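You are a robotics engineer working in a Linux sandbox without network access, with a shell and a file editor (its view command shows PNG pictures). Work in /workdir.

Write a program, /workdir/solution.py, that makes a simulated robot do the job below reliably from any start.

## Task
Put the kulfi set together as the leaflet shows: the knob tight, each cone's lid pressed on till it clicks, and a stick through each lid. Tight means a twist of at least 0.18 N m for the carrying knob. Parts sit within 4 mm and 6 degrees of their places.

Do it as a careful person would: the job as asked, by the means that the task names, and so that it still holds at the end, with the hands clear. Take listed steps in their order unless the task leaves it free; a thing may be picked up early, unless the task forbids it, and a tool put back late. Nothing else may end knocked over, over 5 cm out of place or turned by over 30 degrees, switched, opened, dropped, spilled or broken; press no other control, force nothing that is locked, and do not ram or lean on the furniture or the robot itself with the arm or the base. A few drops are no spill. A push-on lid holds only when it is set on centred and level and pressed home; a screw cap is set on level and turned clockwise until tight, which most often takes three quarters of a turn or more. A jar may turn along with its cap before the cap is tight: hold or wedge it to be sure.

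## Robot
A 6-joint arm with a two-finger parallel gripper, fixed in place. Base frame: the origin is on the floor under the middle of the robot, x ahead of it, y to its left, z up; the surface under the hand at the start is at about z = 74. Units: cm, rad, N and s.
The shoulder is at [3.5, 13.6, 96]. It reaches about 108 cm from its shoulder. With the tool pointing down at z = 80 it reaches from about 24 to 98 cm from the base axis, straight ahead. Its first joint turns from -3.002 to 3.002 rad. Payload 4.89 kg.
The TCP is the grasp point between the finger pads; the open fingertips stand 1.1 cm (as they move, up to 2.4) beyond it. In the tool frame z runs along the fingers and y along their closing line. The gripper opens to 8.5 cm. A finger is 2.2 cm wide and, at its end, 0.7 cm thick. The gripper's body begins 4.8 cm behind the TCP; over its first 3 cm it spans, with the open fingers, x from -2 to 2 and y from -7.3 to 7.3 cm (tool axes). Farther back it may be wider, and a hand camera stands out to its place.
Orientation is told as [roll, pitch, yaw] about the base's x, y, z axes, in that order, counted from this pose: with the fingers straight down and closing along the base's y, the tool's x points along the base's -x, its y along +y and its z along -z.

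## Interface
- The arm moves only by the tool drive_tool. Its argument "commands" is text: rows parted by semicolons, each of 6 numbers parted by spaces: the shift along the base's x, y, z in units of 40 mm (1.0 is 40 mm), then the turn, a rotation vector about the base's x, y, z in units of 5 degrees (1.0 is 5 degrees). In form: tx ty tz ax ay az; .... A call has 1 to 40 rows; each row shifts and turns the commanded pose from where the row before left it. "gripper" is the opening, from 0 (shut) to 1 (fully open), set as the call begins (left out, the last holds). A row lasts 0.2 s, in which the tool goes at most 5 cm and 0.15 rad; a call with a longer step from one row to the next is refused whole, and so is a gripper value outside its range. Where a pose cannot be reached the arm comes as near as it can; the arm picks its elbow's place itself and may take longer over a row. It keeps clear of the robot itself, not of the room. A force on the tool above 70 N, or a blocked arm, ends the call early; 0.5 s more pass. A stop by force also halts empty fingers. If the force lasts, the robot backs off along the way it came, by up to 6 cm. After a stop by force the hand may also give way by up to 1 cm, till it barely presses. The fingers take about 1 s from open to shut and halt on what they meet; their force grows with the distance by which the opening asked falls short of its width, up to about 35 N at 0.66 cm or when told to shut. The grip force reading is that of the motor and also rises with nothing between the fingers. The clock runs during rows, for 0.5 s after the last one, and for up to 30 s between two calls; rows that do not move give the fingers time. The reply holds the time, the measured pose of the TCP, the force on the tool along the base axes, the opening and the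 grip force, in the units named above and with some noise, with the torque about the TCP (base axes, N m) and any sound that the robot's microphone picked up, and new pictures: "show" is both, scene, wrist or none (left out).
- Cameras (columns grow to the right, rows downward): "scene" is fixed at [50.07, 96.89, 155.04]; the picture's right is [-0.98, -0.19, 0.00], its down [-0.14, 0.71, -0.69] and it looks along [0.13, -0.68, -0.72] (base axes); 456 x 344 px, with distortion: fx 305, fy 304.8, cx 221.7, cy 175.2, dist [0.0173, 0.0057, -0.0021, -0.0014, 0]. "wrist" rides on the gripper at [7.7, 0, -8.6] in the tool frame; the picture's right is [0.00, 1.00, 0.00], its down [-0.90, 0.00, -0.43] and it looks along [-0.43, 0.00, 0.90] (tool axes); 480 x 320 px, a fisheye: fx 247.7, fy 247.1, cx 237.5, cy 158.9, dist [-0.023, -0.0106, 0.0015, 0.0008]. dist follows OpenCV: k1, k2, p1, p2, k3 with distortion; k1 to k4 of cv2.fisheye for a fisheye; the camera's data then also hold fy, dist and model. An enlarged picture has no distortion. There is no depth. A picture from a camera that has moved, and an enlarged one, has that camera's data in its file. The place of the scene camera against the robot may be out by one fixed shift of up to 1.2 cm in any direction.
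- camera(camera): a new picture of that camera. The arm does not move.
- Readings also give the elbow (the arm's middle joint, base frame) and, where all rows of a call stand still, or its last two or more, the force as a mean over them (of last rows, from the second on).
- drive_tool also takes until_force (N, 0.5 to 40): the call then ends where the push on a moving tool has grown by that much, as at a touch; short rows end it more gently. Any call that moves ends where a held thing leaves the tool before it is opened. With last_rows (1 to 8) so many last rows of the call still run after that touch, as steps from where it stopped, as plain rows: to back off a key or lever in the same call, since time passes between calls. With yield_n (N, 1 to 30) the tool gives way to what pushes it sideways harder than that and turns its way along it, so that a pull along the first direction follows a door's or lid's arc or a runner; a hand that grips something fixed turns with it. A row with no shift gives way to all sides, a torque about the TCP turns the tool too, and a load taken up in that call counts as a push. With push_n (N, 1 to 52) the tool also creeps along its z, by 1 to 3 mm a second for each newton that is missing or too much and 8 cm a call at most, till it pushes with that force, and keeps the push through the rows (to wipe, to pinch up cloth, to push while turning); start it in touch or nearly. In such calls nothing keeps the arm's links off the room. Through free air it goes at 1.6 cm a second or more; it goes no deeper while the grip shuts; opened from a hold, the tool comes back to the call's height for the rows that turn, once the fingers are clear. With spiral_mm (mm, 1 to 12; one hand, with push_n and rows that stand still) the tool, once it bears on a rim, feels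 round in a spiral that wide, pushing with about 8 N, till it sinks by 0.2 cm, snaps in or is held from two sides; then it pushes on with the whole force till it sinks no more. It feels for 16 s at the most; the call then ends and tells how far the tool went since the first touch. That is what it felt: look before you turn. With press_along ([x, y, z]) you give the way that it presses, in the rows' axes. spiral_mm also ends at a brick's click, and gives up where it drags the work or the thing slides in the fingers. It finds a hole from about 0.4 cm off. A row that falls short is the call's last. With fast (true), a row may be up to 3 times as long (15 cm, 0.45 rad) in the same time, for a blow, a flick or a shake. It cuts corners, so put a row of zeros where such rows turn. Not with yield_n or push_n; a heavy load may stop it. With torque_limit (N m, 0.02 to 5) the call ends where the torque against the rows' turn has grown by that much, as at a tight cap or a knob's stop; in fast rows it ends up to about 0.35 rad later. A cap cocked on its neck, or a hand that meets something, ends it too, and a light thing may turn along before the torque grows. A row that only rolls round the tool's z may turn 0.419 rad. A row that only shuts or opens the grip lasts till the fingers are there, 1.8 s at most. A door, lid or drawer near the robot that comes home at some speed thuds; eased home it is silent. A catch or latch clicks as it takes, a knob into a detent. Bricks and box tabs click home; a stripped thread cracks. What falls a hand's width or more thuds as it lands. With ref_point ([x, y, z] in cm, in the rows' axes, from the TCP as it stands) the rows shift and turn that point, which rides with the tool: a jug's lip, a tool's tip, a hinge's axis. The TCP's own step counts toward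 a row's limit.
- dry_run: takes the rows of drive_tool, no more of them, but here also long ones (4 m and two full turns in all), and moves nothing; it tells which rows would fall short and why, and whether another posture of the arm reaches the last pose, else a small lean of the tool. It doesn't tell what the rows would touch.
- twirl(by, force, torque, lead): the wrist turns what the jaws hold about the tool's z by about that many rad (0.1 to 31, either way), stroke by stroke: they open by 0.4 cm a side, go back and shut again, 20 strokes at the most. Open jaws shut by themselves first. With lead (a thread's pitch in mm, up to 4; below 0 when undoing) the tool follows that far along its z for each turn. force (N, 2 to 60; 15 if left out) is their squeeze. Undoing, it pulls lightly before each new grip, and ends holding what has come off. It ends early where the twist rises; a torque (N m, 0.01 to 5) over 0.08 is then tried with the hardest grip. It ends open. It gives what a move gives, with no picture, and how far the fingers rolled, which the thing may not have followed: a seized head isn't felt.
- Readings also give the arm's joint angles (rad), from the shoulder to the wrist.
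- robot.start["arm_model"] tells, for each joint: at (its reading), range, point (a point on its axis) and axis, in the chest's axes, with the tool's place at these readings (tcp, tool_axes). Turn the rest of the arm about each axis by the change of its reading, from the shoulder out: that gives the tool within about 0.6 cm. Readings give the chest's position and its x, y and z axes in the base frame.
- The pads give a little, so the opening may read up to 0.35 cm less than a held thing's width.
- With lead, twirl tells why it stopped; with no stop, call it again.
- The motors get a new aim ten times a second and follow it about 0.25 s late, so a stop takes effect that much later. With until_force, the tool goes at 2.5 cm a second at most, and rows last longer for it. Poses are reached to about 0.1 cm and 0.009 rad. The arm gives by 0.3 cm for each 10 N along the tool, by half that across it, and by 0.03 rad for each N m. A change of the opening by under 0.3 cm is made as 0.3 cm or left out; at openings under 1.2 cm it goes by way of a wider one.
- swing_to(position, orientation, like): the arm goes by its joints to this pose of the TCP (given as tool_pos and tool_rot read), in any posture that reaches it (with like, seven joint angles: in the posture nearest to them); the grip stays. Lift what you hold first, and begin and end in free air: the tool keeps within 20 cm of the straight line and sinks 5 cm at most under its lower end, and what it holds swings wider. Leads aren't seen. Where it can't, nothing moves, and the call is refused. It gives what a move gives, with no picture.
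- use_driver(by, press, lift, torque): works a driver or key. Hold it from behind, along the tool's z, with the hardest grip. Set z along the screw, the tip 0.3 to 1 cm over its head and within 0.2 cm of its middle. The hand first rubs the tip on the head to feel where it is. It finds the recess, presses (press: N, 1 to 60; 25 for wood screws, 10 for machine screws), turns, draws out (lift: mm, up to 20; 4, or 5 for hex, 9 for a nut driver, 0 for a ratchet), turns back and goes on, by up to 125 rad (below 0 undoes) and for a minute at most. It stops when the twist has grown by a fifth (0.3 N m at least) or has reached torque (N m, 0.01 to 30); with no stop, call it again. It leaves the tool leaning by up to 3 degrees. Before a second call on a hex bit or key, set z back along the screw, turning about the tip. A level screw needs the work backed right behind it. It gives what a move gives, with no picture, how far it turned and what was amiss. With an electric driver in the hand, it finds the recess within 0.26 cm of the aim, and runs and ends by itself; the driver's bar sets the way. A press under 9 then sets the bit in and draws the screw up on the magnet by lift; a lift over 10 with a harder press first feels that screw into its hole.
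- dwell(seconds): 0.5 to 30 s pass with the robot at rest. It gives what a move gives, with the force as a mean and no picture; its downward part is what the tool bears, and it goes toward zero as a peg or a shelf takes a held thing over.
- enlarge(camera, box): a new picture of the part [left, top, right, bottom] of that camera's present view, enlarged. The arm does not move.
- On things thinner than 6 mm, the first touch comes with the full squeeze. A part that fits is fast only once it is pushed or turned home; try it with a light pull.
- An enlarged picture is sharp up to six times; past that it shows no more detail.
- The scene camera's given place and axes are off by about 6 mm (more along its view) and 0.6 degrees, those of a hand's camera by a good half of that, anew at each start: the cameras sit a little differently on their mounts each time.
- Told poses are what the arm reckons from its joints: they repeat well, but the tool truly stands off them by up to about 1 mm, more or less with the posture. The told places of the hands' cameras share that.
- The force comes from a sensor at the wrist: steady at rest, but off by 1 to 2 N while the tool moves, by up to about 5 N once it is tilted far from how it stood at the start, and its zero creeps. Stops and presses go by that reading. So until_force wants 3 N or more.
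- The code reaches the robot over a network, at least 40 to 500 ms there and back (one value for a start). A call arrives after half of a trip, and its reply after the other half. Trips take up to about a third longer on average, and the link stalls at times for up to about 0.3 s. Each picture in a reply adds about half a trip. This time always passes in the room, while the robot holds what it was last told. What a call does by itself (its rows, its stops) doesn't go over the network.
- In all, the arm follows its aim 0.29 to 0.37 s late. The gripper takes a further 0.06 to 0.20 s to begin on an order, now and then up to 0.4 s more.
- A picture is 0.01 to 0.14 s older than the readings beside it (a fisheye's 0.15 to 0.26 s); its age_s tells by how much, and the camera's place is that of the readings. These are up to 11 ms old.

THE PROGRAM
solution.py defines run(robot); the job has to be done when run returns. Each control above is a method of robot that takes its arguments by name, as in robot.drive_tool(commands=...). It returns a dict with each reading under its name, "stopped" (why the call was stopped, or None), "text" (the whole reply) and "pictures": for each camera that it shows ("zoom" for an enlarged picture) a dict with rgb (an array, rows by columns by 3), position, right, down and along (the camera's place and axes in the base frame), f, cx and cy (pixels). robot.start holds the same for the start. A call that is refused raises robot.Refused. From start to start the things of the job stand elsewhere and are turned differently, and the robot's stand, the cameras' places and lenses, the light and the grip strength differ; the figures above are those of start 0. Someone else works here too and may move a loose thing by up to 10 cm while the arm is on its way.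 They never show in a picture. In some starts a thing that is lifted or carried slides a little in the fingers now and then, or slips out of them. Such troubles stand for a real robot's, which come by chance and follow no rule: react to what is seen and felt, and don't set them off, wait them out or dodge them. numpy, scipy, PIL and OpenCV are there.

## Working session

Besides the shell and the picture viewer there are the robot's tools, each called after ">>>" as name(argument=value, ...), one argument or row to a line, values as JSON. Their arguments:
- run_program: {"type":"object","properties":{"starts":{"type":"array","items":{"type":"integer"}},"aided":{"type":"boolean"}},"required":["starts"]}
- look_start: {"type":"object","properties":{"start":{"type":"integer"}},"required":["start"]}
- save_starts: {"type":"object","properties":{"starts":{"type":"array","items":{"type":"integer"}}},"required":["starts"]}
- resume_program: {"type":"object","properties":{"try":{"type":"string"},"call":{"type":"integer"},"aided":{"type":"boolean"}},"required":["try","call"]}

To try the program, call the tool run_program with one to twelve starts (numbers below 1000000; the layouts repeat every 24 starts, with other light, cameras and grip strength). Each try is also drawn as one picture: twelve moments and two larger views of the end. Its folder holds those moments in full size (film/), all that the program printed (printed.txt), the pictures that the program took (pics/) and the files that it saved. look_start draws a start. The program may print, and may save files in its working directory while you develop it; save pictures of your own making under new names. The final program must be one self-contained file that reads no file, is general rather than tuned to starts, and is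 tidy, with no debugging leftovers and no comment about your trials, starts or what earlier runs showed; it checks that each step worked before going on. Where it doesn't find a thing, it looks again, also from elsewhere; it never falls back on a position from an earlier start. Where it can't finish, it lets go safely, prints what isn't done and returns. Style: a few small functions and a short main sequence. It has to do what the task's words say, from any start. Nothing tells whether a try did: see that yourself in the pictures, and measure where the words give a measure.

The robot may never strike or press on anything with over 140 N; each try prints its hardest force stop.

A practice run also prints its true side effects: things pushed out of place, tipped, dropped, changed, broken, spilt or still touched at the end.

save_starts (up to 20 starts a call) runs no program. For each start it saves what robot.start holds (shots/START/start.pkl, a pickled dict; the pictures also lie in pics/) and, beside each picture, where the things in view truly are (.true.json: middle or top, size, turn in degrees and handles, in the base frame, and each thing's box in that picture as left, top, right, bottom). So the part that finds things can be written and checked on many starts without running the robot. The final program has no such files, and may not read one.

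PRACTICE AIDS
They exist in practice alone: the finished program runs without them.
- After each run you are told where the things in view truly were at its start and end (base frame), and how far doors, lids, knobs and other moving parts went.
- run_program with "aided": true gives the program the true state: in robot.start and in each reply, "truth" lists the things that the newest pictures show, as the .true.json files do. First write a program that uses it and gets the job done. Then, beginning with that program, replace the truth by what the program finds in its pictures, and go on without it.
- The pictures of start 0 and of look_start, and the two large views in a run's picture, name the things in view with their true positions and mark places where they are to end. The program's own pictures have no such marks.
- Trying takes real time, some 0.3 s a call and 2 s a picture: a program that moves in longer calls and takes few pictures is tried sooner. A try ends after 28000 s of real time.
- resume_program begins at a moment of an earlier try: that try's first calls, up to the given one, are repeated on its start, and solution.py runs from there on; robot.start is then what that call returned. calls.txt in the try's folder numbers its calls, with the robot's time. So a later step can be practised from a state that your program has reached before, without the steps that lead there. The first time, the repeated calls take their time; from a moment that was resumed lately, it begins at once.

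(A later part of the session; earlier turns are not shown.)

View /workdir/v/a.png

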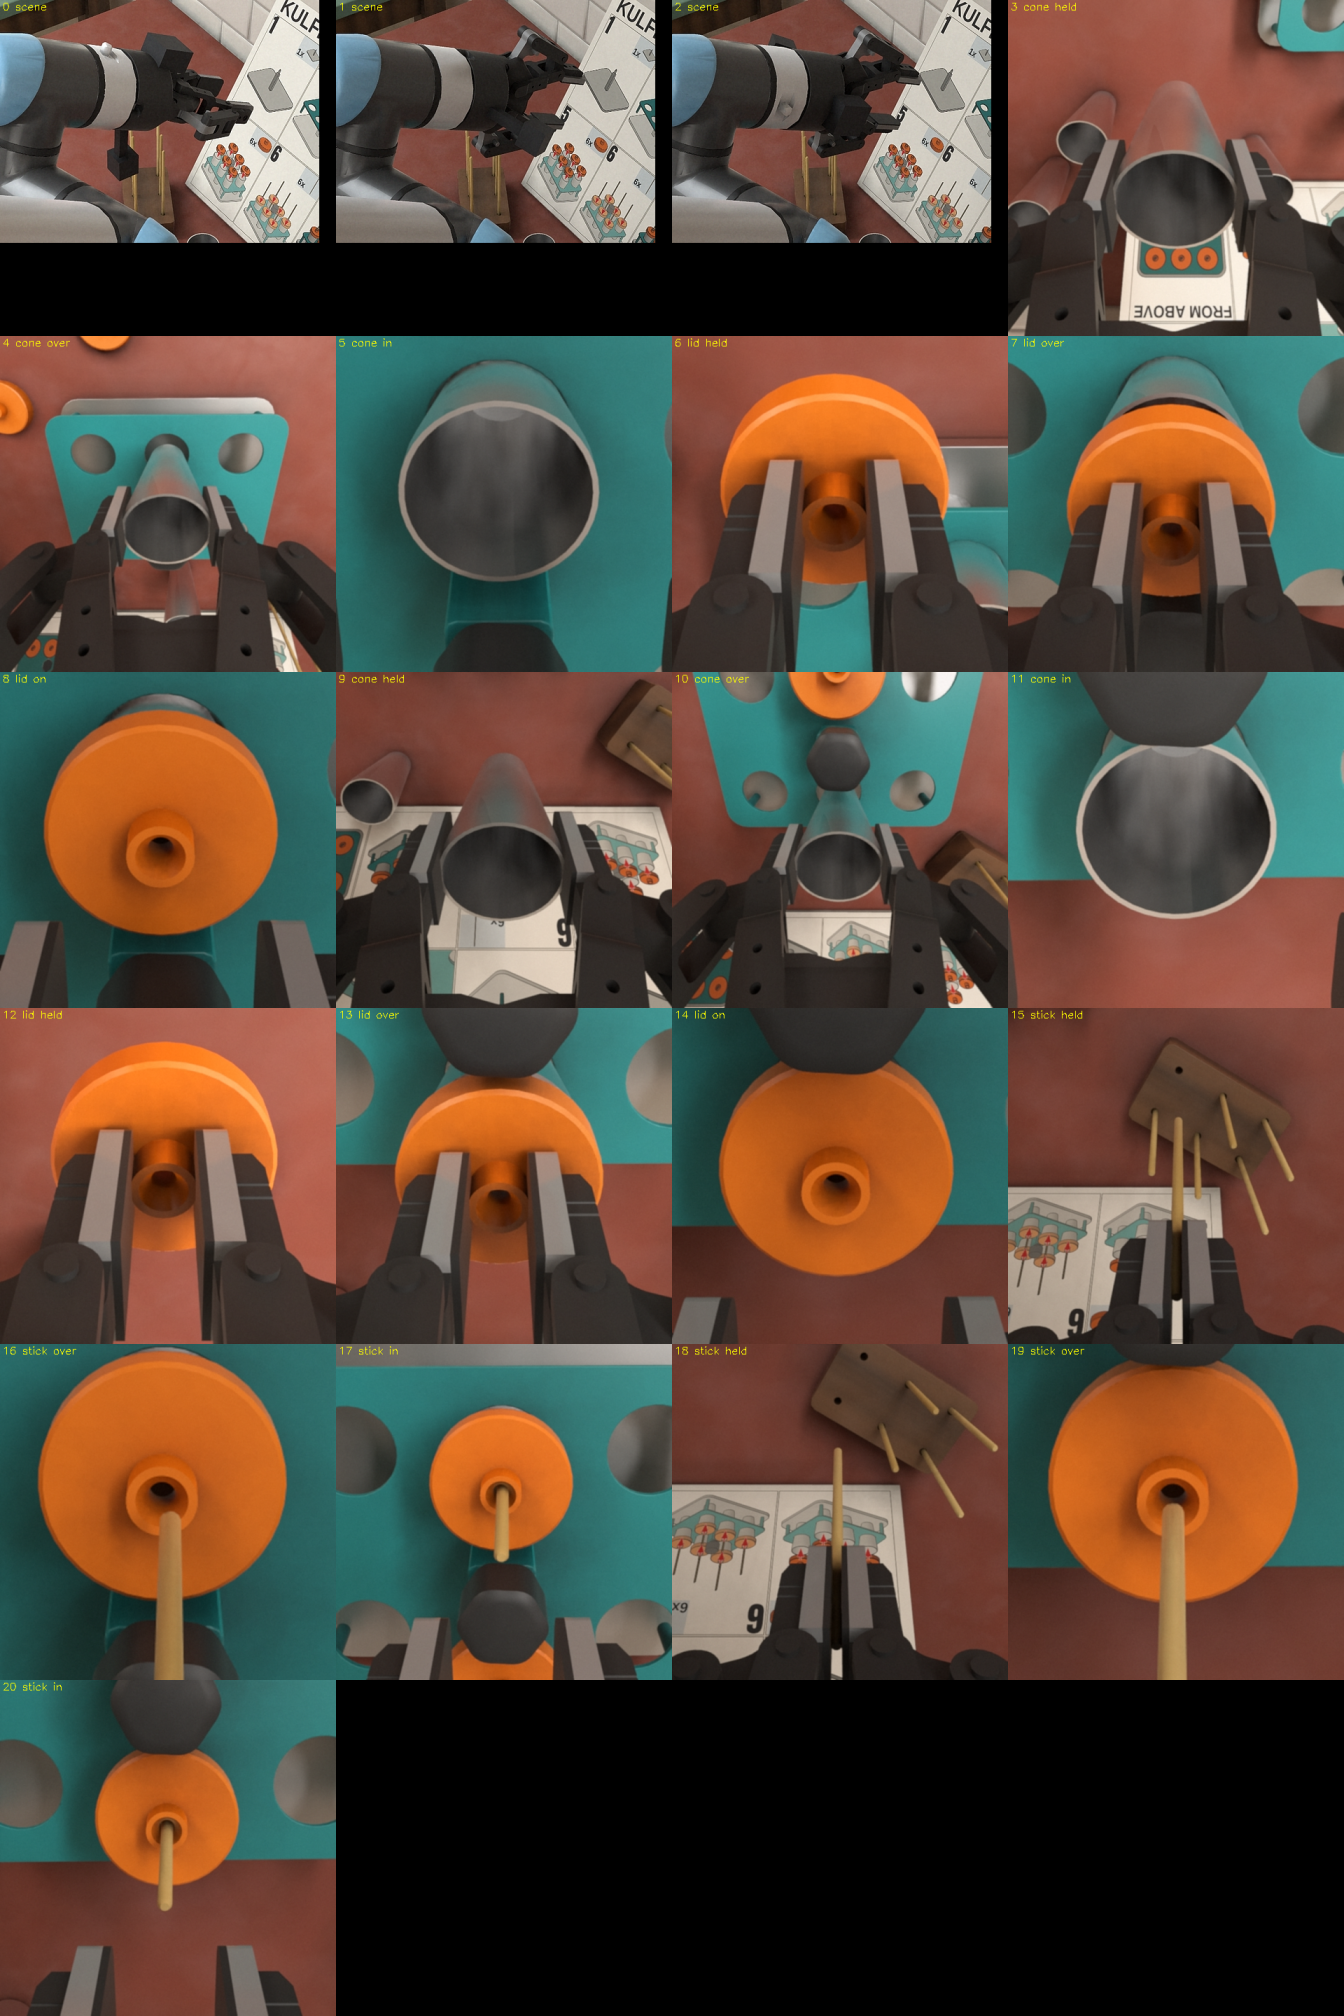

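```bash
mkdir -p /workdir/src && cd /workdir && cat > src/a_arm.py <<'E'
"""Puts the kulfi set together: rack, knob, six cones, six lids, six sticks. Units: cm, rad, N."""
from dataclasses import dataclass
from itertools import product

import cv2
import numpy as np
from numpy.linalg import inv, norm
from scipy import ndimage
from scipy.optimize import least_squares
from scipy.spatial.transform import Rotation

TABLE = 74.0
DOWN = np.diag([-1.0, 1.0, -1.0, 1.0])  # the tool's axes with the fingers straight down


class Trouble(Exception):
    """A step did not work."""


# ---------------------------------------------------------------- poses, as 4 x 4 matrices

def shift(x=0.0, y=0.0, z=0.0):
    pose = np.eye(4)
    pose[:3, 3] = x, y, z
    return pose


def turn(x=0.0, y=0.0, z=0.0):
    pose = np.eye(4)
    pose[:3, :3] = cv2.Rodrigues(np.array([x, y, z], float))[0]
    return pose


def nudge(six):
    return shift(*six[:3]) @ turn(*six[3:])


def gap(start, end):
    """The shift and the rotation vector, in base axes, from one pose to another."""
    return np.r_[end[:3, 3] - start[:3, 3], Rotation.from_matrix(end[:3, :3] @ start[:3, :3].T).as_rotvec()]


def moved(pose, points):
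    return np.asarray(points, float) @ pose[:3, :3].T + pose[:3, 3]


def apart(one, other):
    return norm(one[:2, 3] - other[:2, 3])


# ---------------------------------------------------------------- the arm

AXIS, SHOULDER, REACH = 6.0, 96.0, 80.9      # first joint's x, shoulder's z, usable length of both long links
SIDE, WRIST, HAND = 13.3, 10.0, 24.2         # the wrist's offsets, out to the TCP


def posture(tool):
    """Pan, the forearm's end (outward, up) and the three wrist angles that give a tool pose."""
    x, y, z = moved(tool, (0, 0, -HAND)) - (AXIS, 0, 0)
    out = np.sqrt(max(x * x + y * y - SIDE ** 2, 0))
    pan = np.arctan2(y, x) - np.arctan2(SIDE, out)
    pitch, side, spin = Rotation.from_matrix((turn(z=-pan) @ tool @ DOWN)[:3, :3]).as_euler('YXZ')
    return np.array([pan, out - WRIST * np.cos(pitch), z + WRIST * np.sin(pitch), pitch, side, spin])


def tool_pose(pan, out, up, pitch, side, spin):
    return (shift(AXIS) @ turn(z=pan) @ shift(out, SIDE, up) @ turn(y=pitch) @ shift(WRIST)
            @ turn(x=side) @ turn(z=spin) @ shift(z=-HAND) @ DOWN)


def reachable(tool):
    _, out, up, pitch, side, spin = posture(tool)
    return out > 12 and np.hypot(out, up - SHOULDER) < REACH and max(abs(pitch), abs(side)) < 1.3 and abs(spin) < 2.9


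def raised(tool, height):
    """The pose lifted to a height, and drawn in as far as the arm's reach needs."""
    joints = posture(shift(z=max(height - tool[2, 3], 0)) @ tool)
    joints[1] = min(joints[1], np.sqrt(REACH ** 2 - (joints[2] - SHOULDER) ** 2))
    return tool_pose(*joints)


def fingertip(width):
    """How far the fingertips stand beyond the TCP."""
    return np.interp(width, (0, 2.8, 4.3, 6, 8.5), (2.42, 2.38, 2.21, 1.92, 1.1))


class Arm:
    """Moves the hand and keeps the last readings."""

    def __init__(self, robot):
        self.robot = robot
        self.read(robot.start)
        self.aim = self.tool

    def read(self, reply):
        self.reply, self.width, self.force = reply, reply['width'], np.array(reply['ft_force'])
        self.tool = shift(*reply['tool_pos']) @ DOWN
        self.tool[:3, :3] = Rotation.from_euler('xyz', reply['tool_rot']).as_matrix() @ DOWN[:3, :3]

    def drive(self, path, rest=2, **options):
        """Runs through close poses, then rests for some rows. Tells whether it was stopped."""
        path = [self.aim, *path]
        rows = [gap(a, b) / np.repeat((4, np.radians(5)), 3) for a, b in zip(path, path[1:])] + [np.zeros(6)] * rest
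        for first in range(0, len(rows), 40):
            text = ';'.join(' '.join(f'{value:.5f}' for value in row) for row in rows[first:first + 40])
            self.read(self.robot.drive_tool(commands=text, **options))
            if self.reply['stopped']:
                self.aim = self.tool
                return True
        self.aim = path[-1]
        if norm(self.force) < 4:  # unloaded, the measured pose shows where the commanded one lies
            error = gap(self.aim, self.tool) / 3
            self.aim = shift(*error[:3]) @ self.aim @ turn(*self.aim[:3, :3].T @ error[3:])
        return False

    def path(self, goals, step):
        poses = [self.aim]
        for goal in goals:
            start, end = posture(poses[-1]), posture(goal)
            swing = abs(end - start)[[0, 3, 4, 5]]
            length = max(norm(gap(poses[-1], goal)[:3]), swing @ (85, 26, 24, 0) + norm((end - start)[1:3]))
            count = int(max(length / step, swing.sum() / 0.14)) + 1
            poses += [tool_pose(*joints) for joints in np.linspace(start, end, count + 1)[1:]]
        return poses[1:]

    def move(self, *goals, step=3.5):
        if self.drive(self.path(goals, step)):
            raise Trouble(self.reply['stopped'])

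    def travel(self, goal, height):
        """Goes up to a height, across, and down to the goal."""
        self.move(raised(self.aim, height), raised(goal, height), goal)

    def feel(self, goal, force=4.0, step=0.3):
        """Goes toward the goal until something is touched. Tells whether it was."""
        return self.drive(self.path([goal], step), until_force=force)

    def grip(self, width):
        self.drive([], rest=7, gripper=min(width / 8.5, 1))
E
cat > e7.py <<'E'
import pickle
def proj(p, P):
    v = (np.asarray(P, float) - p['position']) @ np.c_[p['right'], p['down'], p['along']]
    r = np.hypot(v[..., 0], v[..., 1]) + 1e-9
    t = np.arctan2(r, v[..., 2]); k = p['dist']
    s = t * (1 + k[0]*t**2 + k[1]*t**4 + k[2]*t**6 + k[3]*t**8) / r
    return np.stack([p['f'] * v[..., 0] * s + p['cx'], p['fy'] * v[..., 1] * s + p['cy']], -1)
def run(robot):
    arm = Arm(robot); log = []; zooms = []; T = {}
    for rho, deg, lean in ((46,-14,0),(46,18,0),(48,52,0),(78,46,10),(78,26,10),(78,6,10),(78,-14,10)):
        goal = shift(AXIS) @ turn(z=np.radians(deg)) @ shift(rho, 0, 108) @ turn(y=-np.radians(lean)) @ DOWN
        arm.travel(goal, 108)
        r = robot.camera(camera='wrist')
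        log.append(dict(pic=r['pictures']['wrist'], truth=r['truth'], tool_pos=arm.reply['tool_pos'], tool_rot=arm.reply['tool_rot'], q=arm.reply['joint angles']))
        for t in r['truth']: T[t['name']] = t
    print(np.round(gap(goal, arm.tool), 3), np.round(posture(arm.tool), 3), arm.reply['joint angles'])
    b = T['carrier base']; c = np.array(b['centre'][:2]); az = np.arctan2(c[1], c[0] - AXIS)
    corners = moved(shift(*c, 75) @ turn(z=np.radians(b['yaw'])), list(product((-12, 12), (-10, 10), (0,))))
    for spin, z, dx, dy in ((0, 106, 0, -9), (0, 106, 0, 9), (1.6, 98, 2, 0), (0, 94, 3, 0), (-1.6, 98, 2, 0), (-2.6, 104, 0, 0)):
        goal = shift(*c, z) @ turn(z=az + spin) @ shift(dx, dy) @ DOWN
        if not reachable(goal): print('unreach', spin); continue
        arm.travel(goal, 94)
        w = robot.camera(camera='wrist')['pictures']['wrist']; u = proj(w, corners)
        box = [int(v) for v in np.clip(np.r_[u.min(0), u.max(0)], 0, (480, 320, 480, 320))]
        zooms.append(dict(tag='base', pic=robot.enlarge(camera='wrist', box=box)['pictures']['zoom'], tool_pos=arm.reply['tool_pos'], tool_rot=arm.reply['tool_rot'], box=box))
    pickle.dump(dict(log=log, zooms=zooms, start=robot.start), open('log.pkl', 'wb'))
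E
cat src/a_arm.py e7.py > solution.py
```

```text
(no output)
```

>>> run_program(
  starts=[36,37,38,39,40,41,42,43,44,45,46,47],
  aided=true,
)

```text
start 36: the program ran to its end; ended at 55 s after 32 calls; force stops 0; side effects: none; picture: runs/016_start36/film.png
truly, at the start (base frame, cm): carrier base middle [60.9, 18.5, 79.1], turned -86.0 degrees; cone rack middle [61.7, 55.6, 77.9], turned -140.0 degrees; kulfi cone middle [75.5, 16.7, 78.1], turned -160.0 degrees; bamboo stick middle [78.8, 37.5, 81.5], turned -112.0 degrees; kulfi cone middle [84.2, 20.1, 78.1], turned 47.0 degrees; bamboo stick middle [77.2, 33.8, 81.5], turned -112.0 degrees; kulfi cone middle [94.0, -11.6, 78.1], turned -87.0 degrees; bamboo stick middle [75.7, 30.1, 81.5], turned -112.0 degrees; kulfi cone middle [83.5, 9.0, 78.1], turned 3.0 degrees; bamboo stick middle [82.4, 36.5, 81.5], turned -112.0 degrees; kulfi cone middle [67.5, -13.5, 78.1], turned -174.0 degrees; bamboo stick middle [80.8, 32.4, 81.5], turned -112.0 degrees; kulfi cone middle [79.5, -15.2, 78.1], turned 15.0 degrees; bamboo stick middle [79.4, 29.1, 81.5], turned -112.0 degrees; carrying knob middle [43.5, 16.3, 75.5], turned -137.0 degrees; cone lid middle [81.5, -5.6, 75.0], turned 55.0 degrees
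truly, at the end (base frame, cm): carrier base middle [60.9, 18.5, 79.1], turned -86.0 degrees; cone rack middle [61.7, 55.6, 77.9], turned -140.0 degrees; kulfi cone middle [75.5, 16.7, 78.1], turned -160.0 degrees; bamboo stick middle [78.8, 37.5, 81.5], turned -112.0 degrees; kulfi cone middle [84.2, 20.1, 78.1], turned 47.0 degrees; bamboo stick middle [77.2, 33.8, 81.5], turned -112.0 degrees; kulfi cone middle [94.0, -11.6, 78.1], turned -87.0 degrees; bamboo stick middle [75.7, 30.1, 81.5], turned -112.0 degrees; kulfi cone middle [83.5, 9.0, 78.1], turned 3.0 degrees; bamboo stick middle [82.4, 36.5, 81.5], turned -112.0 degrees; kulfi cone middle [67.5, -13.5, 78.1], turned -174.0 degrees; bamboo stick middle [80.8, 32.4, 81.5], turned -112.0 degrees; kulfi cone middle [79.5, -15.2, 78.1], turned 15.0 degrees; bamboo stick middle [79.4, 29.1, 81.5], turned -112.0 degrees; carrying knob middle [43.5, 16.3, 75.5], turned -137.0 degrees; cone lid middle [81.5, -5.6, 75.0], turned 55.0 degrees
[-0.003 -0.02   0.02  -0.002  0.006  0.001] [-4.24000e-01  6.28640e+01  1.30213e+02 -1.67000e-01  2.60000e-02
  1.79000e-01] [-0.426, 0.59, 0.0, 1.009, 1.766, 1.543, -0.182]

start 37: the program ran to its end; ended at 61 s after 32 calls; force stops 0; side effects: none; picture: runs/016_start37/film.png
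truly, at the start (base frame, cm): carrier base middle [55.0, 20.7, 79.1], turned -152.0 degrees; cone rack middle [45.1, 49.5, 77.9], turned 162.0 degrees; kulfi cone middle [82.6, 0.4, 78.1], turned -48.0 degrees; bamboo stick middle [72.4, 49.9, 81.5], turned -91.0 degrees; kulfi cone middle [75.7, -9.0, 78.1], turned 46.0 degrees; bamboo stick middle [72.3, 45.9, 81.5], turned -91.0 degrees; kulfi cone middle [83.4, -10.1, 78.1], turned -109.0 degrees; bamboo stick middle [72.2, 41.9, 81.5], turned -91.0 degrees; kulfi cone middle [34.5, 12.1, 78.1], turned 18.0 degrees; bamboo stick middle [76.3, 50.3, 81.5], turned -91.0 degrees; kulfi cone middle [69.1, -28.4, 78.1], turned -147.0 degrees; bamboo stick middle [76.1, 45.8, 81.5], turned -91.0 degrees; kulfi cone middle [72.2, 13.4, 78.1], turned -14.0 degrees; bamboo stick middle [76.0, 42.3, 81.5], turned -91.0 degrees; carrying knob middle [76.0, 59.4, 75.5], turned 101.0 degrees; cone lid middle [78.6, 21.8, 75.0], turned 42.0 degrees
truly, at the end (base frame, cm): carrier base middle [55.0, 20.7, 79.1], turned -152.0 degrees; cone rack middle [45.1, 49.5, 77.9], turned 162.0 degrees; kulfi cone middle [82.6, 0.4, 78.1], turned -48.0 degrees; bamboo stick middle [72.4, 49.9, 81.5], turned -91.0 degrees; kulfi cone middle [75.7, -9.0, 78.1], turned 46.0 degrees; bamboo stick middle [72.3, 45.9, 81.5], turned -91.0 degrees; kulfi cone middle [83.4, -10.1, 78.1], turned -109.0 degrees; bamboo stick middle [72.2, 41.9, 81.5], turned -91.0 degrees; kulfi cone middle [34.5, 12.1, 78.1], turned 18.0 degrees; bamboo stick middle [76.3, 50.3, 81.5], turned -91.0 degrees; kulfi cone middle [69.1, -28.4, 78.1], turned -147.0 degrees; bamboo stick middle [76.1, 45.8, 81.5], turned -91.0 degrees; kulfi cone middle [72.2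, 13.4, 78.1], turned -14.0 degrees; bamboo stick middle [76.0, 42.3, 81.5], turned -91.0 degrees; carrying knob middle [76.0, 59.4, 75.5], turned 101.0 degrees; cone lid middle [78.6, 21.8, 75.0], turned 42.0 degrees
[ 0.017 -0.05   0.01  -0.    -0.001  0.   ] [-4.26000e-01  6.27320e+01  1.30113e+02 -1.73000e-01  3.20000e-02
  1.79000e-01] [-0.428, 0.586, 0.0, 1.018, 1.778, 1.538, -0.182]

start 38: the program ran to its end; ended at 51 s after 32 calls; force stops 0; side effects: none; picture: runs/016_start38/film.png
truly, at the start (base frame, cm): carrier base middle [62.9, 23.7, 79.1], turned 158.0 degrees; cone rack middle [50.0, 51.7, 77.9], turned -145.0 degrees; kulfi cone middle [39.6, 8.7, 78.1], turned -81.0 degrees; bamboo stick middle [75.8, 49.5, 81.5], turned -87.0 degrees; kulfi cone middle [58.7, -13.4, 78.1], turned 18.0 degrees; bamboo stick middle [76.0, 45.5, 81.5], turned -87.0 degrees; kulfi cone middle [67.6, -25.5, 78.1], turned 95.0 degrees; bamboo stick middle [76.3, 41.5, 81.5], turned -87.0 degrees; kulfi cone middle [70.5, -10.3, 78.1], turned -6.0 degrees; bamboo stick middle [79.6, 50.1, 81.5], turned -87.0 degrees; kulfi cone middle [80.2, 25.3, 78.1], turned 106.0 degrees; bamboo stick middle [79.8, 45.7, 81.5], turned -87.0 degrees; kulfi cone middle [56.3, -24.6, 78.1], turned 14.0 degrees; bamboo stick middle [80.1, 42.1, 81.5], turned -87.0 degrees; carrying knob middle [77.4, 61.2, 75.5], turned 165.0 degrees; cone lid middle [49.0, -0.2, 75.0], turned -133.0 degrees
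truly, at the end (base frame, cm): carrier base middle [62.9, 23.7, 79.1], turned 158.0 degrees; cone rack middle [50.0, 51.7, 77.9], turned -145.0 degrees; kulfi cone middle [39.6, 8.7, 78.1], turned -81.0 degrees; bamboo stick middle [75.8, 49.5, 81.5], turned -87.0 degrees; kulfi cone middle [58.7, -13.4, 78.1], turned 18.0 degrees; bamboo stick middle [76.0, 45.5, 81.5], turned -87.0 degrees; kulfi cone middle [67.6, -25.5, 78.1], turned 95.0 degrees; bamboo stick middle [76.3, 41.5, 81.5], turned -87.0 degrees; kulfi cone middle [70.5, -10.3, 78.1], turned -6.0 degrees; bamboo stick middle [79.6, 50.1, 81.5], turned -87.0 degrees; kulfi cone middle [80.2, 25.3, 78.1], turned 106.0 degrees; bamboo stick middle [79.8, 45.7, 81.5], turned -87.0 degrees; kulfi cone middle [56.3, -24.6, 78.1], turned 14.0 degrees; bamboo stick middle [80.1, 42.1, 81.5], turned -87.0 degrees; carrying knob middle [77.4, 61.2, 75.5], turned 165.0 degrees; cone lid middle [49.0, -0.2, 75.0], turned -133.0 degrees
[ 0.017 -0.01  -0.02   0.003  0.001  0.004] [-4.27000e-01  6.27890e+01  1.30131e+02 -1.70000e-01  3.50000e-02
  1.83000e-01] [-0.429, 0.588, 0.0, 1.012, 1.77, 1.534, -0.185]

start 39: the program ran to its end; ended at 61 s after 32 calls; force stops 0; side effects: none; picture: runs/016_start39/film.png
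truly, at the start (base frame, cm): carrier base middle [54.1, 18.4, 79.1], turned 88.0 degrees; cone rack middle [56.5, 42.8, 77.9], turned 165.0 degrees; kulfi cone middle [69.4, 16.8, 78.1], turned 174.0 degrees; bamboo stick middle [72.2, 38.1, 81.5], turned -71.0 degrees; kulfi cone middle [70.4, 6.8, 78.1], turned 77.0 degrees; bamboo stick middle [73.5, 34.3, 81.5], turned -71.0 degrees; kulfi cone middle [43.5, -21.8, 78.1], turned 110.0 degrees; bamboo stick middle [74.8, 30.5, 81.5], turned -71.0 degrees; kulfi cone middle [71.5, -5.5, 78.1], turned 151.0 degrees; bamboo stick middle [75.6, 39.7, 81.5], turned -71.0 degrees; kulfi cone middle [55.9, -8.0, 78.1], turned 74.0 degrees; bamboo stick middle [77.1, 35.5, 81.5], turned -71.0 degrees; kulfi cone middle [80.0, -0.8, 78.1], turned -72.0 degrees; bamboo stick middle [78.2, 32.1, 81.5], turned -71.0 degrees; carrying knob middle [74.1, 47.8, 75.5], turned 121.0 degrees; cone lid middle [46.1, -3.7, 75.0], turned -129.0 degrees
truly, at the end (base frame, cm): carrier base middle [54.1, 18.4, 79.1], turned 88.0 degrees; cone rack middle [56.5, 42.8, 77.9], turned 165.0 degrees; kulfi cone middle [69.4, 16.8, 78.1], turned 174.0 degrees; bamboo stick middle [72.2, 38.1, 81.5], turned -71.0 degrees; kulfi cone middle [70.4, 6.8, 78.1], turned 77.0 degrees; bamboo stick middle [73.5, 34.3, 81.5], turned -71.0 degrees; kulfi cone middle [43.5, -21.8, 78.1], turned 110.0 degrees; bamboo stick middle [74.8, 30.5, 81.5], turned -71.0 degrees; kulfi cone middle [71.5, -5.5, 78.1], turned 151.0 degrees; bamboo stick middle [75.6, 39.7, 81.5], turned -71.0 degrees; kulfi cone middle [55.9, -8.0, 78.1], turned 74.0 degrees; bamboo stick middle [77.1, 35.5, 81.5], turned -71.0 degrees; kulfi cone middle [80.0, -0.8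, 78.1], turned -72.0 degrees; bamboo stick middle [78.2, 32.1, 81.5], turned -71.0 degrees; carrying knob middle [74.1, 47.8, 75.5], turned 121.0 degrees; cone lid middle [46.1, -3.7, 75.0], turned -129.0 degrees
[-0.013  0.02   0.01  -0.003 -0.003  0.002] [-4.25000e-01  6.26410e+01  1.30082e+02 -1.75000e-01  3.00000e-02
  1.80000e-01] [-0.426, 0.585, 0.0, 1.021, 1.782, 1.541, -0.18]

start 40: the program ran to its end; ended at 57 s after 32 calls; force stops 0; side effects: none; picture: runs/016_start40/film.png
truly, at the start (base frame, cm): carrier base middle [67.5, 20.1, 79.1], turned -94.0 degrees; cone rack middle [53.6, 49.1, 77.9], turned -54.0 degrees; kulfi cone middle [75.0, 1.8, 78.1], turned -98.0 degrees; bamboo stick middle [76.1, 56.8, 81.5], turned -92.0 degrees; kulfi cone middle [83.9, 2.1, 78.1], turned -12.0 degrees; bamboo stick middle [75.9, 52.8, 81.5], turned -92.0 degrees; kulfi cone middle [59.4, 2.8, 78.1], turned -176.0 degrees; bamboo stick middle [75.8, 48.8, 81.5], turned -92.0 degrees; kulfi cone middle [76.9, 38.4, 78.1], turned 78.0 degrees; bamboo stick middle [79.9, 57.1, 81.5], turned -92.0 degrees; kulfi cone middle [56.0, -7.5, 78.1], turned -2.0 degrees; bamboo stick middle [79.7, 52.7, 81.5], turned -92.0 degrees; kulfi cone middle [81.9, 12.3, 78.1], turned 170.0 degrees; bamboo stick middle [79.6, 49.1, 81.5], turned -92.0 degrees; carrying knob middle [61.2, 66.1, 75.5], turned 56.0 degrees; cone lid middle [40.8, -4.8, 75.0], turned -24.0 degrees
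truly, at the end (base frame, cm): carrier base middle [67.5, 20.1, 79.1], turned -94.0 degrees; cone rack middle [53.6, 49.1, 77.9], turned -54.0 degrees; kulfi cone middle [75.0, 1.8, 78.1], turned -98.0 degrees; bamboo stick middle [76.1, 56.8, 81.5], turned -92.0 degrees; kulfi cone middle [83.9, 2.1, 78.1], turned -12.0 degrees; bamboo stick middle [75.9, 52.8, 81.5], turned -92.0 degrees; kulfi cone middle [59.4, 2.8, 78.1], turned -176.0 degrees; bamboo stick middle [75.8, 48.8, 81.5], turned -92.0 degrees; kulfi cone middle [76.9, 38.4, 78.1], turned 78.0 degrees; bamboo stick middle [79.9, 57.1, 81.5], turned -92.0 degrees; kulfi cone middle [56.0, -7.5, 78.1], turned -2.0 degrees; bamboo stick middle [79.7, 52.7, 81.5], turned -92.0 degrees; kulfi cone middle [81.9, 12.3, 78.1], turned 170.0 degrees; bamboo stick middle [79.6, 49.1, 81.5], turned -92.0 degrees; carrying knob middle [61.2, 66.1, 75.5], turned 56.0 degrees; cone lid middle [40.8, -4.8, 75.0], turned -24.0 degrees
[-0.023 -0.01   0.    -0.003 -0.001 -0.004] [-4.25000e-01  6.26850e+01  1.30096e+02 -1.74000e-01  2.80000e-02
  1.74000e-01] [-0.426, 0.585, 0.0, 1.019, 1.78, 1.543, -0.176]

start 41: the program ran to its end; ended at 56 s after 32 calls; force stops 0; side effects: none; picture: runs/016_start41/film.png
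truly, at the start (base frame, cm): carrier base middle [78.3, 29.6, 79.1], turned 5.0 degrees; cone rack middle [78.8, 73.7, 77.9], turned -83.0 degrees; kulfi cone middle [62.6, 38.1, 78.1], turned -158.0 degrees; bamboo stick middle [77.0, 56.2, 81.5], turned -113.0 degrees; kulfi cone middle [80.3, 14.1, 78.1], turned -13.0 degrees; kulfi cone middle [91.3, -1.7, 78.1], turned 88.0 degrees; bamboo stick middle [73.8, 48.8, 81.5], turned -113.0 degrees; kulfi cone middle [59.6, 25.3, 78.1], turned 96.0 degrees; bamboo stick middle [80.6, 55.1, 81.5], turned -113.0 degrees; kulfi cone middle [85.1, 6.6, 78.1], turned 178.0 degrees; kulfi cone middle [82.6, -5.2, 78.1], turned -101.0 degrees; bamboo stick middle [77.5, 47.7, 81.5], turned -113.0 degrees; carrying knob middle [55.2, 45.6, 75.5], turned 31.0 degrees; cone lid middle [80.1, -15.2, 75.0], turned -48.0 degrees; cone lid middle [58.4, -11.1, 75.0], turned 178.0 degrees; cone lid middle [72.4, 11.5, 75.0], turned 62.0 degrees
truly, at the end (base frame, cm): carrier base middle [78.3, 29.6, 79.1], turned 5.0 degrees; cone rack middle [78.8, 73.7, 77.9], turned -83.0 degrees; kulfi cone middle [62.6, 38.1, 78.1], turned -158.0 degrees; bamboo stick middle [77.0, 56.2, 81.5], turned -113.0 degrees; kulfi cone middle [80.3, 14.1, 78.1], turned -13.0 degrees; bamboo stick middle [75.4, 52.5, 81.5], turned -113.0 degrees; kulfi cone middle [91.3, -1.7, 78.1], turned 88.0 degrees; bamboo stick middle [73.8, 48.8, 81.5], turned -113.0 degrees; kulfi cone middle [59.6, 25.3, 78.1], turned 96.0 degrees; bamboo stick middle [80.6, 55.1, 81.5], turned -113.0 degrees; kulfi cone middle [85.1, 6.6, 78.1], turned 178.0 degrees; bamboo stick middle [78.9, 51.0, 81.5], turned -113.0 degrees; kulfi cone middle [82.6, -5.2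, 78.1], turned -101.0 degrees; bamboo stick middle [77.5, 47.7, 81.5], turned -113.0 degrees; carrying knob middle [55.2, 45.6, 75.5], turned 31.0 degrees; cone lid middle [80.1, -15.2, 75.0], turned -48.0 degrees
[ 0.027 -0.     0.01  -0.002  0.002  0.003] [-4.2500e-01  6.2798e+01  1.3015e+02 -1.7100e-01  2.8000e-02  1.8100e-01] [-0.426, 0.588, 0.0, 1.012, 1.772, 1.543, -0.182]

start 42: the program ran to its end; ended at 61 s after 32 calls; force stops 0; side effects: none; picture: runs/016_start42/film.png
truly, at the start (base frame, cm): carrier base middle [63.1, 18.8, 79.1], turned -85.0 degrees; cone rack middle [60.8, 58.0, 77.9], turned 174.0 degrees; kulfi cone middle [74.4, -0.7, 78.1], turned 115.0 degrees; bamboo stick middle [77.4, 42.5, 81.5], turned -65.0 degrees; kulfi cone middle [71.2, -11.5, 78.1], turned -74.0 degrees; bamboo stick middle [79.1, 38.9, 81.5], turned -65.0 degrees; kulfi cone middle [81.1, -1.4, 78.1], turned 175.0 degrees; bamboo stick middle [80.8, 35.3, 81.5], turned -65.0 degrees; kulfi cone middle [78.9, 21.5, 78.1], turned 61.0 degrees; bamboo stick middle [80.7, 44.5, 81.5], turned -65.0 degrees; kulfi cone middle [89.2, -9.4, 78.1], turned 43.0 degrees; bamboo stick middle [82.5, 40.5, 81.5], turned -65.0 degrees; kulfi cone middle [67.5, -22.0, 78.1], turned 28.0 degrees; bamboo stick middle [84.1, 37.3, 81.5], turned -65.0 degrees; carrying knob middle [50.6, 35.1, 75.5], turned -48.0 degrees; cone lid middle [65.3, -0.6, 75.0], turned -92.0 degrees
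truly, at the end (base frame, cm): carrier base middle [63.1, 18.8, 79.1], turned -85.0 degrees; cone rack middle [60.8, 58.0, 77.9], turned 174.0 degrees; kulfi cone middle [74.4, -0.7, 78.1], turned 115.0 degrees; bamboo stick middle [77.4, 42.5, 81.5], turned -65.0 degrees; kulfi cone middle [71.2, -11.5, 78.1], turned -74.0 degrees; bamboo stick middle [79.1, 38.9, 81.5], turned -65.0 degrees; kulfi cone middle [81.1, -1.4, 78.1], turned 175.0 degrees; bamboo stick middle [80.8, 35.3, 81.5], turned -65.0 degrees; kulfi cone middle [78.9, 21.5, 78.1], turned 61.0 degrees; bamboo stick middle [80.7, 44.5, 81.5], turned -65.0 degrees; kulfi cone middle [89.2, -9.4, 78.1], turned 43.0 degrees; bamboo stick middle [82.5, 40.5, 81.5], turned -65.0 degrees; kulfi cone middle [67.5, -22.0, 78.1], turned 28.0 degrees; bamboo stick middle [84.1, 37.3, 81.5], turned -65.0 degrees; carrying knob middle [50.6, 35.1, 75.5], turned -48.0 degrees; cone lid middle [65.3, -0.6, 75.0], turned -92.0 degrees
[ 0.007 -0.    -0.01  -0.004 -0.003 -0.   ] [-4.2500e-01  6.2666e+01  1.3006e+02 -1.7600e-01  2.9000e-02  1.7800e-01] [-0.426, 0.585, 0.0, 1.021, 1.782, 1.543, -0.178]

start 43: the program ran to its end; ended at 61 s after 32 calls; force stops 0; side effects: none; picture: runs/016_start43/film.png
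truly, at the start (base frame, cm): carrier base middle [59.6, 21.9, 79.1], turned 0.0 degrees; cone rack middle [55.5, 44.2, 77.9], turned 23.0 degrees; kulfi cone middle [55.7, -27.4, 78.1], turned 70.0 degrees; bamboo stick middle [74.4, 29.5, 81.5], turned -63.0 degrees; kulfi cone middle [76.4, 11.2, 78.1], turned 128.0 degrees; bamboo stick middle [76.2, 25.9, 81.5], turned -63.0 degrees; kulfi cone middle [91.8, -26.1, 78.1], turned 91.0 degrees; bamboo stick middle [78.0, 22.4, 81.5], turned -63.0 degrees; kulfi cone middle [91.1, 13.8, 78.1], turned -68.0 degrees; bamboo stick middle [77.6, 31.6, 81.5], turned -63.0 degrees; kulfi cone middle [82.3, -18.5, 78.1], turned 51.0 degrees; bamboo stick middle [79.6, 27.6, 81.5], turned -63.0 degrees; kulfi cone middle [90.0, -5.7, 78.1], turned 40.0 degrees; bamboo stick middle [81.2, 24.5, 81.5], turned -63.0 degrees; carrying knob middle [74.0, 63.8, 75.5], turned 10.0 degrees; cone lid middle [58.5, 5.7, 75.0], turned -56.0 degrees
truly, at the end (base frame, cm): carrier base middle [59.6, 21.9, 79.1], turned 0.0 degrees; cone rack middle [55.5, 44.2, 77.9], turned 23.0 degrees; kulfi cone middle [55.7, -27.4, 78.1], turned 70.0 degrees; bamboo stick middle [74.4, 29.5, 81.5], turned -63.0 degrees; kulfi cone middle [76.4, 11.2, 78.1], turned 128.0 degrees; bamboo stick middle [76.2, 25.9, 81.5], turned -63.0 degrees; kulfi cone middle [91.8, -26.1, 78.1], turned 91.0 degrees; bamboo stick middle [78.0, 22.4, 81.5], turned -63.0 degrees; kulfi cone middle [91.1, 13.8, 78.1], turned -68.0 degrees; bamboo stick middle [77.6, 31.6, 81.5], turned -63.0 degrees; kulfi cone middle [82.3, -18.5, 78.1], turned 51.0 degrees; bamboo stick middle [79.6, 27.6, 81.5], turned -63.0 degrees; kulfi cone middle [90.0, -5.7, 78.1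], turned 40.0 degrees; bamboo stick middle [81.2, 24.5, 81.5], turned -63.0 degrees; carrying knob middle [74.0, 63.8, 75.5], turned 10.0 degrees; cone lid middle [58.5, 5.7, 75.0], turned -56.0 degrees
[0.027 0.02  0.02  0.002 0.    0.006] [-4.26000e-01  6.27700e+01  1.30156e+02 -1.71000e-01  3.40000e-02
  1.84000e-01] [-0.428, 0.588, 0.0, 1.014, 1.773, 1.536, -0.187]

start 44: the program ran to its end; ended at 60 s after 32 calls; force stops 0; side effects: none; picture: runs/016_start44/film.png
truly, at the start (base frame, cm): carrier base middle [58.4, 17.4, 79.1], turned 1.0 degrees; cone rack middle [53.4, 41.3, 77.9], turned -83.0 degrees; kulfi cone middle [48.8, -3.3, 78.1], turned 51.0 degrees; bamboo stick middle [76.0, 47.8, 81.5], turned -85.0 degrees; kulfi cone middle [58.7, -17.5, 78.1], turned 72.0 degrees; bamboo stick middle [76.3, 43.8, 81.5], turned -85.0 degrees; kulfi cone middle [74.5, 5.4, 78.1], turned 6.0 degrees; bamboo stick middle [76.6, 39.8, 81.5], turned -85.0 degrees; kulfi cone middle [79.6, -27.4, 78.1], turned -41.0 degrees; bamboo stick middle [79.7, 48.5, 81.5], turned -85.0 degrees; kulfi cone middle [95.5, -4.9, 78.1], turned -132.0 degrees; bamboo stick middle [80.1, 44.1, 81.5], turned -85.0 degrees; kulfi cone middle [43.6, -16.5, 78.1], turned 90.0 degrees; bamboo stick middle [80.4, 40.6, 81.5], turned -85.0 degrees; carrying knob middle [90.6, 52.5, 75.5], turned 163.0 degrees; cone lid middle [57.6, -7.9, 75.0], turned -156.0 degrees
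truly, at the end (base frame, cm): carrier base middle [58.4, 17.4, 79.1], turned 1.0 degrees; cone rack middle [53.4, 41.3, 77.9], turned -83.0 degrees; kulfi cone middle [48.8, -3.3, 78.1], turned 51.0 degrees; bamboo stick middle [76.0, 47.8, 81.5], turned -85.0 degrees; kulfi cone middle [58.7, -17.5, 78.1], turned 72.0 degrees; bamboo stick middle [76.3, 43.8, 81.5], turned -85.0 degrees; kulfi cone middle [74.5, 5.4, 78.1], turned 6.0 degrees; bamboo stick middle [76.6, 39.8, 81.5], turned -85.0 degrees; kulfi cone middle [79.6, -27.4, 78.1], turned -41.0 degrees; bamboo stick middle [79.7, 48.5, 81.5], turned -85.0 degrees; kulfi cone middle [95.5, -4.9, 78.1], turned -132.0 degrees; bamboo stick middle [80.1, 44.1, 81.5], turned -85.0 degrees; kulfi cone middle [43.6, -16.5, 78.1], turned 90.0 degrees; bamboo stick middle [80.4, 40.6, 81.5], turned -85.0 degrees; carrying knob middle [90.6, 52.5, 75.5], turned 163.0 degrees; cone lid middle [57.6, -7.9, 75.0], turned -156.0 degrees
[ 0.007  0.02  -0.08   0.002 -0.002 -0.001] [-4.26000e-01  6.27050e+01  1.30026e+02 -1.73000e-01  3.30000e-02
  1.77000e-01] [-0.428, 0.586, 0.0, 1.019, 1.78, 1.538, -0.178]

start 45: the program ran to its end; ended at 50 s after 32 calls; force stops 0; side effects: none; picture: runs/016_start45/film.png
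truly, at the start (base frame, cm): carrier base middle [64.1, 38.6, 79.1], turned 78.0 degrees; cone rack middle [51.8, 74.5, 77.9], turned 19.0 degrees; kulfi cone middle [59.3, 20.6, 78.1], turned -15.0 degrees; bamboo stick middle [85.9, 57.1, 81.5], turned -115.0 degrees; kulfi cone middle [80.8, 25.9, 78.1], turned -1.0 degrees; bamboo stick middle [84.2, 53.5, 81.5], turned -115.0 degrees; kulfi cone middle [68.3, -17.0, 78.1], turned 64.0 degrees; bamboo stick middle [82.5, 49.9, 81.5], turned -115.0 degrees; kulfi cone middle [81.6, 14.3, 78.1], turned 7.0 degrees; bamboo stick middle [89.5, 55.9, 81.5], turned -115.0 degrees; kulfi cone middle [81.8, 34.1, 78.1], turned -86.0 degrees; bamboo stick middle [87.6, 51.9, 81.5], turned -115.0 degrees; kulfi cone middle [93.2, -8.1, 78.1], turned -41.0 degrees; bamboo stick middle [86.1, 48.6, 81.5], turned -115.0 degrees; carrying knob middle [49.8, 31.4, 75.5], turned 58.0 degrees; cone lid middle [51.6, 19.4, 75.0], turned -169.0 degrees
truly, at the end (base frame, cm): carrier base middle [64.1, 38.6, 79.1], turned 78.0 degrees; cone rack middle [51.8, 74.5, 77.9], turned 19.0 degrees; kulfi cone middle [59.3, 20.6, 78.1], turned -15.0 degrees; bamboo stick middle [85.9, 57.1, 81.5], turned -115.0 degrees; kulfi cone middle [80.8, 25.9, 78.1], turned -1.0 degrees; bamboo stick middle [84.2, 53.5, 81.5], turned -115.0 degrees; kulfi cone middle [68.3, -17.0, 78.1], turned 64.0 degrees; bamboo stick middle [82.5, 49.9, 81.5], turned -115.0 degrees; kulfi cone middle [81.6, 14.3, 78.1], turned 7.0 degrees; bamboo stick middle [89.5, 55.9, 81.5], turned -115.0 degrees; kulfi cone middle [81.8, 34.1, 78.1], turned -86.0 degrees; bamboo stick middle [87.6, 51.9, 81.5], turned -115.0 degrees; kulfi cone middle [93.2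, -8.1, 78.1], turned -41.0 degrees; bamboo stick middle [86.1, 48.6, 81.5], turned -115.0 degrees; carrying knob middle [49.8, 31.4, 75.5], turned 58.0 degrees; cone lid middle [51.6, 19.4, 75.0], turned -169.0 degrees
[ 0.007 -0.     0.01   0.003 -0.001  0.001] [-4.27000e-01  6.27320e+01  1.30133e+02 -1.72000e-01  3.50000e-02
  1.80000e-01] [-0.428, 0.588, 0.0, 1.014, 1.773, 1.536, -0.182]

start 46: the program ran to its end; ended at 63 s after 32 calls; force stops 0; side effects: none; picture: runs/016_start46/film.png
truly, at the start (base frame, cm): carrier base middle [66.0, 25.4, 79.1], turned -81.0 degrees; cone rack middle [81.3, 66.3, 77.9], turned 31.0 degrees; kulfi cone middle [46.0, 24.2, 78.1], turned 104.0 degrees; bamboo stick middle [75.9, 49.1, 81.5], turned -100.0 degrees; kulfi cone middle [45.5, 17.2, 78.1], turned 78.0 degrees; bamboo stick middle [75.1, 45.2, 81.5], turned -100.0 degrees; kulfi cone middle [88.3, -7.2, 78.1], turned -36.0 degrees; bamboo stick middle [74.4, 41.3, 81.5], turned -100.0 degrees; kulfi cone middle [77.7, -5.9, 78.1], turned -29.0 degrees; bamboo stick middle [79.7, 48.9, 81.5], turned -100.0 degrees; kulfi cone middle [53.5, 6.0, 78.1], turned -15.0 degrees; bamboo stick middle [78.9, 44.5, 81.5], turned -100.0 degrees; kulfi cone middle [92.1, 3.6, 78.1], turned 149.0 degrees; bamboo stick middle [78.2, 41.0, 81.5], turned -100.0 degrees; carrying knob middle [54.8, 54.7, 75.5], turned -158.0 degrees; cone lid middle [66.5, 2.6, 75.0], turned 166.0 degrees
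truly, at the end (base frame, cm): carrier base middle [66.0, 25.4, 79.1], turned -81.0 degrees; cone rack middle [81.3, 66.3, 77.9], turned 31.0 degrees; kulfi cone middle [46.0, 24.2, 78.1], turned 104.0 degrees; bamboo stick middle [75.9, 49.1, 81.5], turned -100.0 degrees; kulfi cone middle [45.5, 17.2, 78.1], turned 78.0 degrees; bamboo stick middle [75.1, 45.2, 81.5], turned -100.0 degrees; kulfi cone middle [88.3, -7.2, 78.1], turned -36.0 degrees; bamboo stick middle [74.4, 41.3, 81.5], turned -100.0 degrees; kulfi cone middle [77.7, -5.9, 78.1], turned -29.0 degrees; bamboo stick middle [79.7, 48.9, 81.5], turned -100.0 degrees; kulfi cone middle [53.5, 6.0, 78.1], turned -15.0 degrees; bamboo stick middle [78.9, 44.5, 81.5], turned -100.0 degrees; kulfi cone middle [92.1, 3.6, 78.1], turned 149.0 degrees; bamboo stick middle [78.2, 41.0, 81.5], turned -100.0 degrees; carrying knob middle [54.8, 54.7, 75.5], turned -158.0 degrees; cone lid middle [66.5, 2.6, 75.0], turned 166.0 degrees
[-0.003  0.05   0.03   0.002  0.     0.004] [-4.26000e-01  6.27330e+01  1.30165e+02 -1.71000e-01  3.40000e-02
  1.82000e-01] [-0.428, 0.586, 0.0, 1.014, 1.772, 1.538, -0.183]

start 47: the program ran to its end; ended at 53 s after 32 calls; force stops 0; side effects: none; picture: runs/016_start47/film.png
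truly, at the start (base frame, cm): carrier base middle [72.3, 13.3, 79.1], turned -92.0 degrees; cone rack middle [61.0, 43.6, 77.9], turned -121.0 degrees; kulfi cone middle [87.7, -2.2, 78.1], turned 61.0 degrees; bamboo stick middle [90.8, 41.0, 81.5], turned -110.0 degrees; kulfi cone middle [51.8, -7.7, 78.1], turned -13.0 degrees; bamboo stick middle [89.4, 37.2, 81.5], turned -110.0 degrees; kulfi cone middle [95.9, -11.4, 78.1], turned 60.0 degrees; bamboo stick middle [88.1, 33.5, 81.5], turned -110.0 degrees; kulfi cone middle [92.6, 24.1, 78.1], turned 83.0 degrees; bamboo stick middle [94.5, 40.1, 81.5], turned -110.0 degrees; kulfi cone middle [79.0, -19.9, 78.1], turned -148.0 degrees; bamboo stick middle [93.0, 35.9, 81.5], turned -110.0 degrees; kulfi cone middle [90.4, -26.6, 78.1], turned -123.0 degrees; bamboo stick middle [91.8, 32.6, 81.5], turned -110.0 degrees; carrying knob middle [64.9, 65.8, 75.5], turned -12.0 degrees; cone lid middle [50.4, 2.6, 75.0], turned -91.0 degrees
truly, at the end (base frame, cm): carrier base middle [72.3, 13.3, 79.1], turned -92.0 degrees; cone rack middle [61.0, 43.6, 77.9], turned -121.0 degrees; kulfi cone middle [87.7, -2.2, 78.1], turned 61.0 degrees; bamboo stick middle [90.8, 41.0, 81.5], turned -110.0 degrees; kulfi cone middle [51.8, -7.7, 78.1], turned -13.0 degrees; bamboo stick middle [89.4, 37.2, 81.5], turned -110.0 degrees; kulfi cone middle [95.9, -11.4, 78.1], turned 60.0 degrees; bamboo stick middle [88.1, 33.5, 81.5], turned -110.0 degrees; kulfi cone middle [92.6, 24.1, 78.1], turned 83.0 degrees; bamboo stick middle [94.5, 40.1, 81.5], turned -110.0 degrees; kulfi cone middle [79.0, -19.9, 78.1], turned -148.0 degrees; bamboo stick middle [93.0, 35.9, 81.5], turned -110.0 degrees; kulfi cone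 middle [90.4, -26.6, 78.1], turned -123.0 degrees; bamboo stick middle [91.8, 32.6, 81.5], turned -110.0 degrees; carrying knob middle [64.9, 65.8, 75.5], turned -12.0 degrees; cone lid middle [50.4, 2.6, 75.0], turned -91.0 degrees
[-0.023  0.01   0.03  -0.002  0.    -0.   ] [-4.25000e-01  6.27010e+01  1.30143e+02 -1.73000e-01  2.90000e-02
  1.78000e-01] [-0.428, 0.586, 0.0, 1.016, 1.775, 1.539, -0.18]
```

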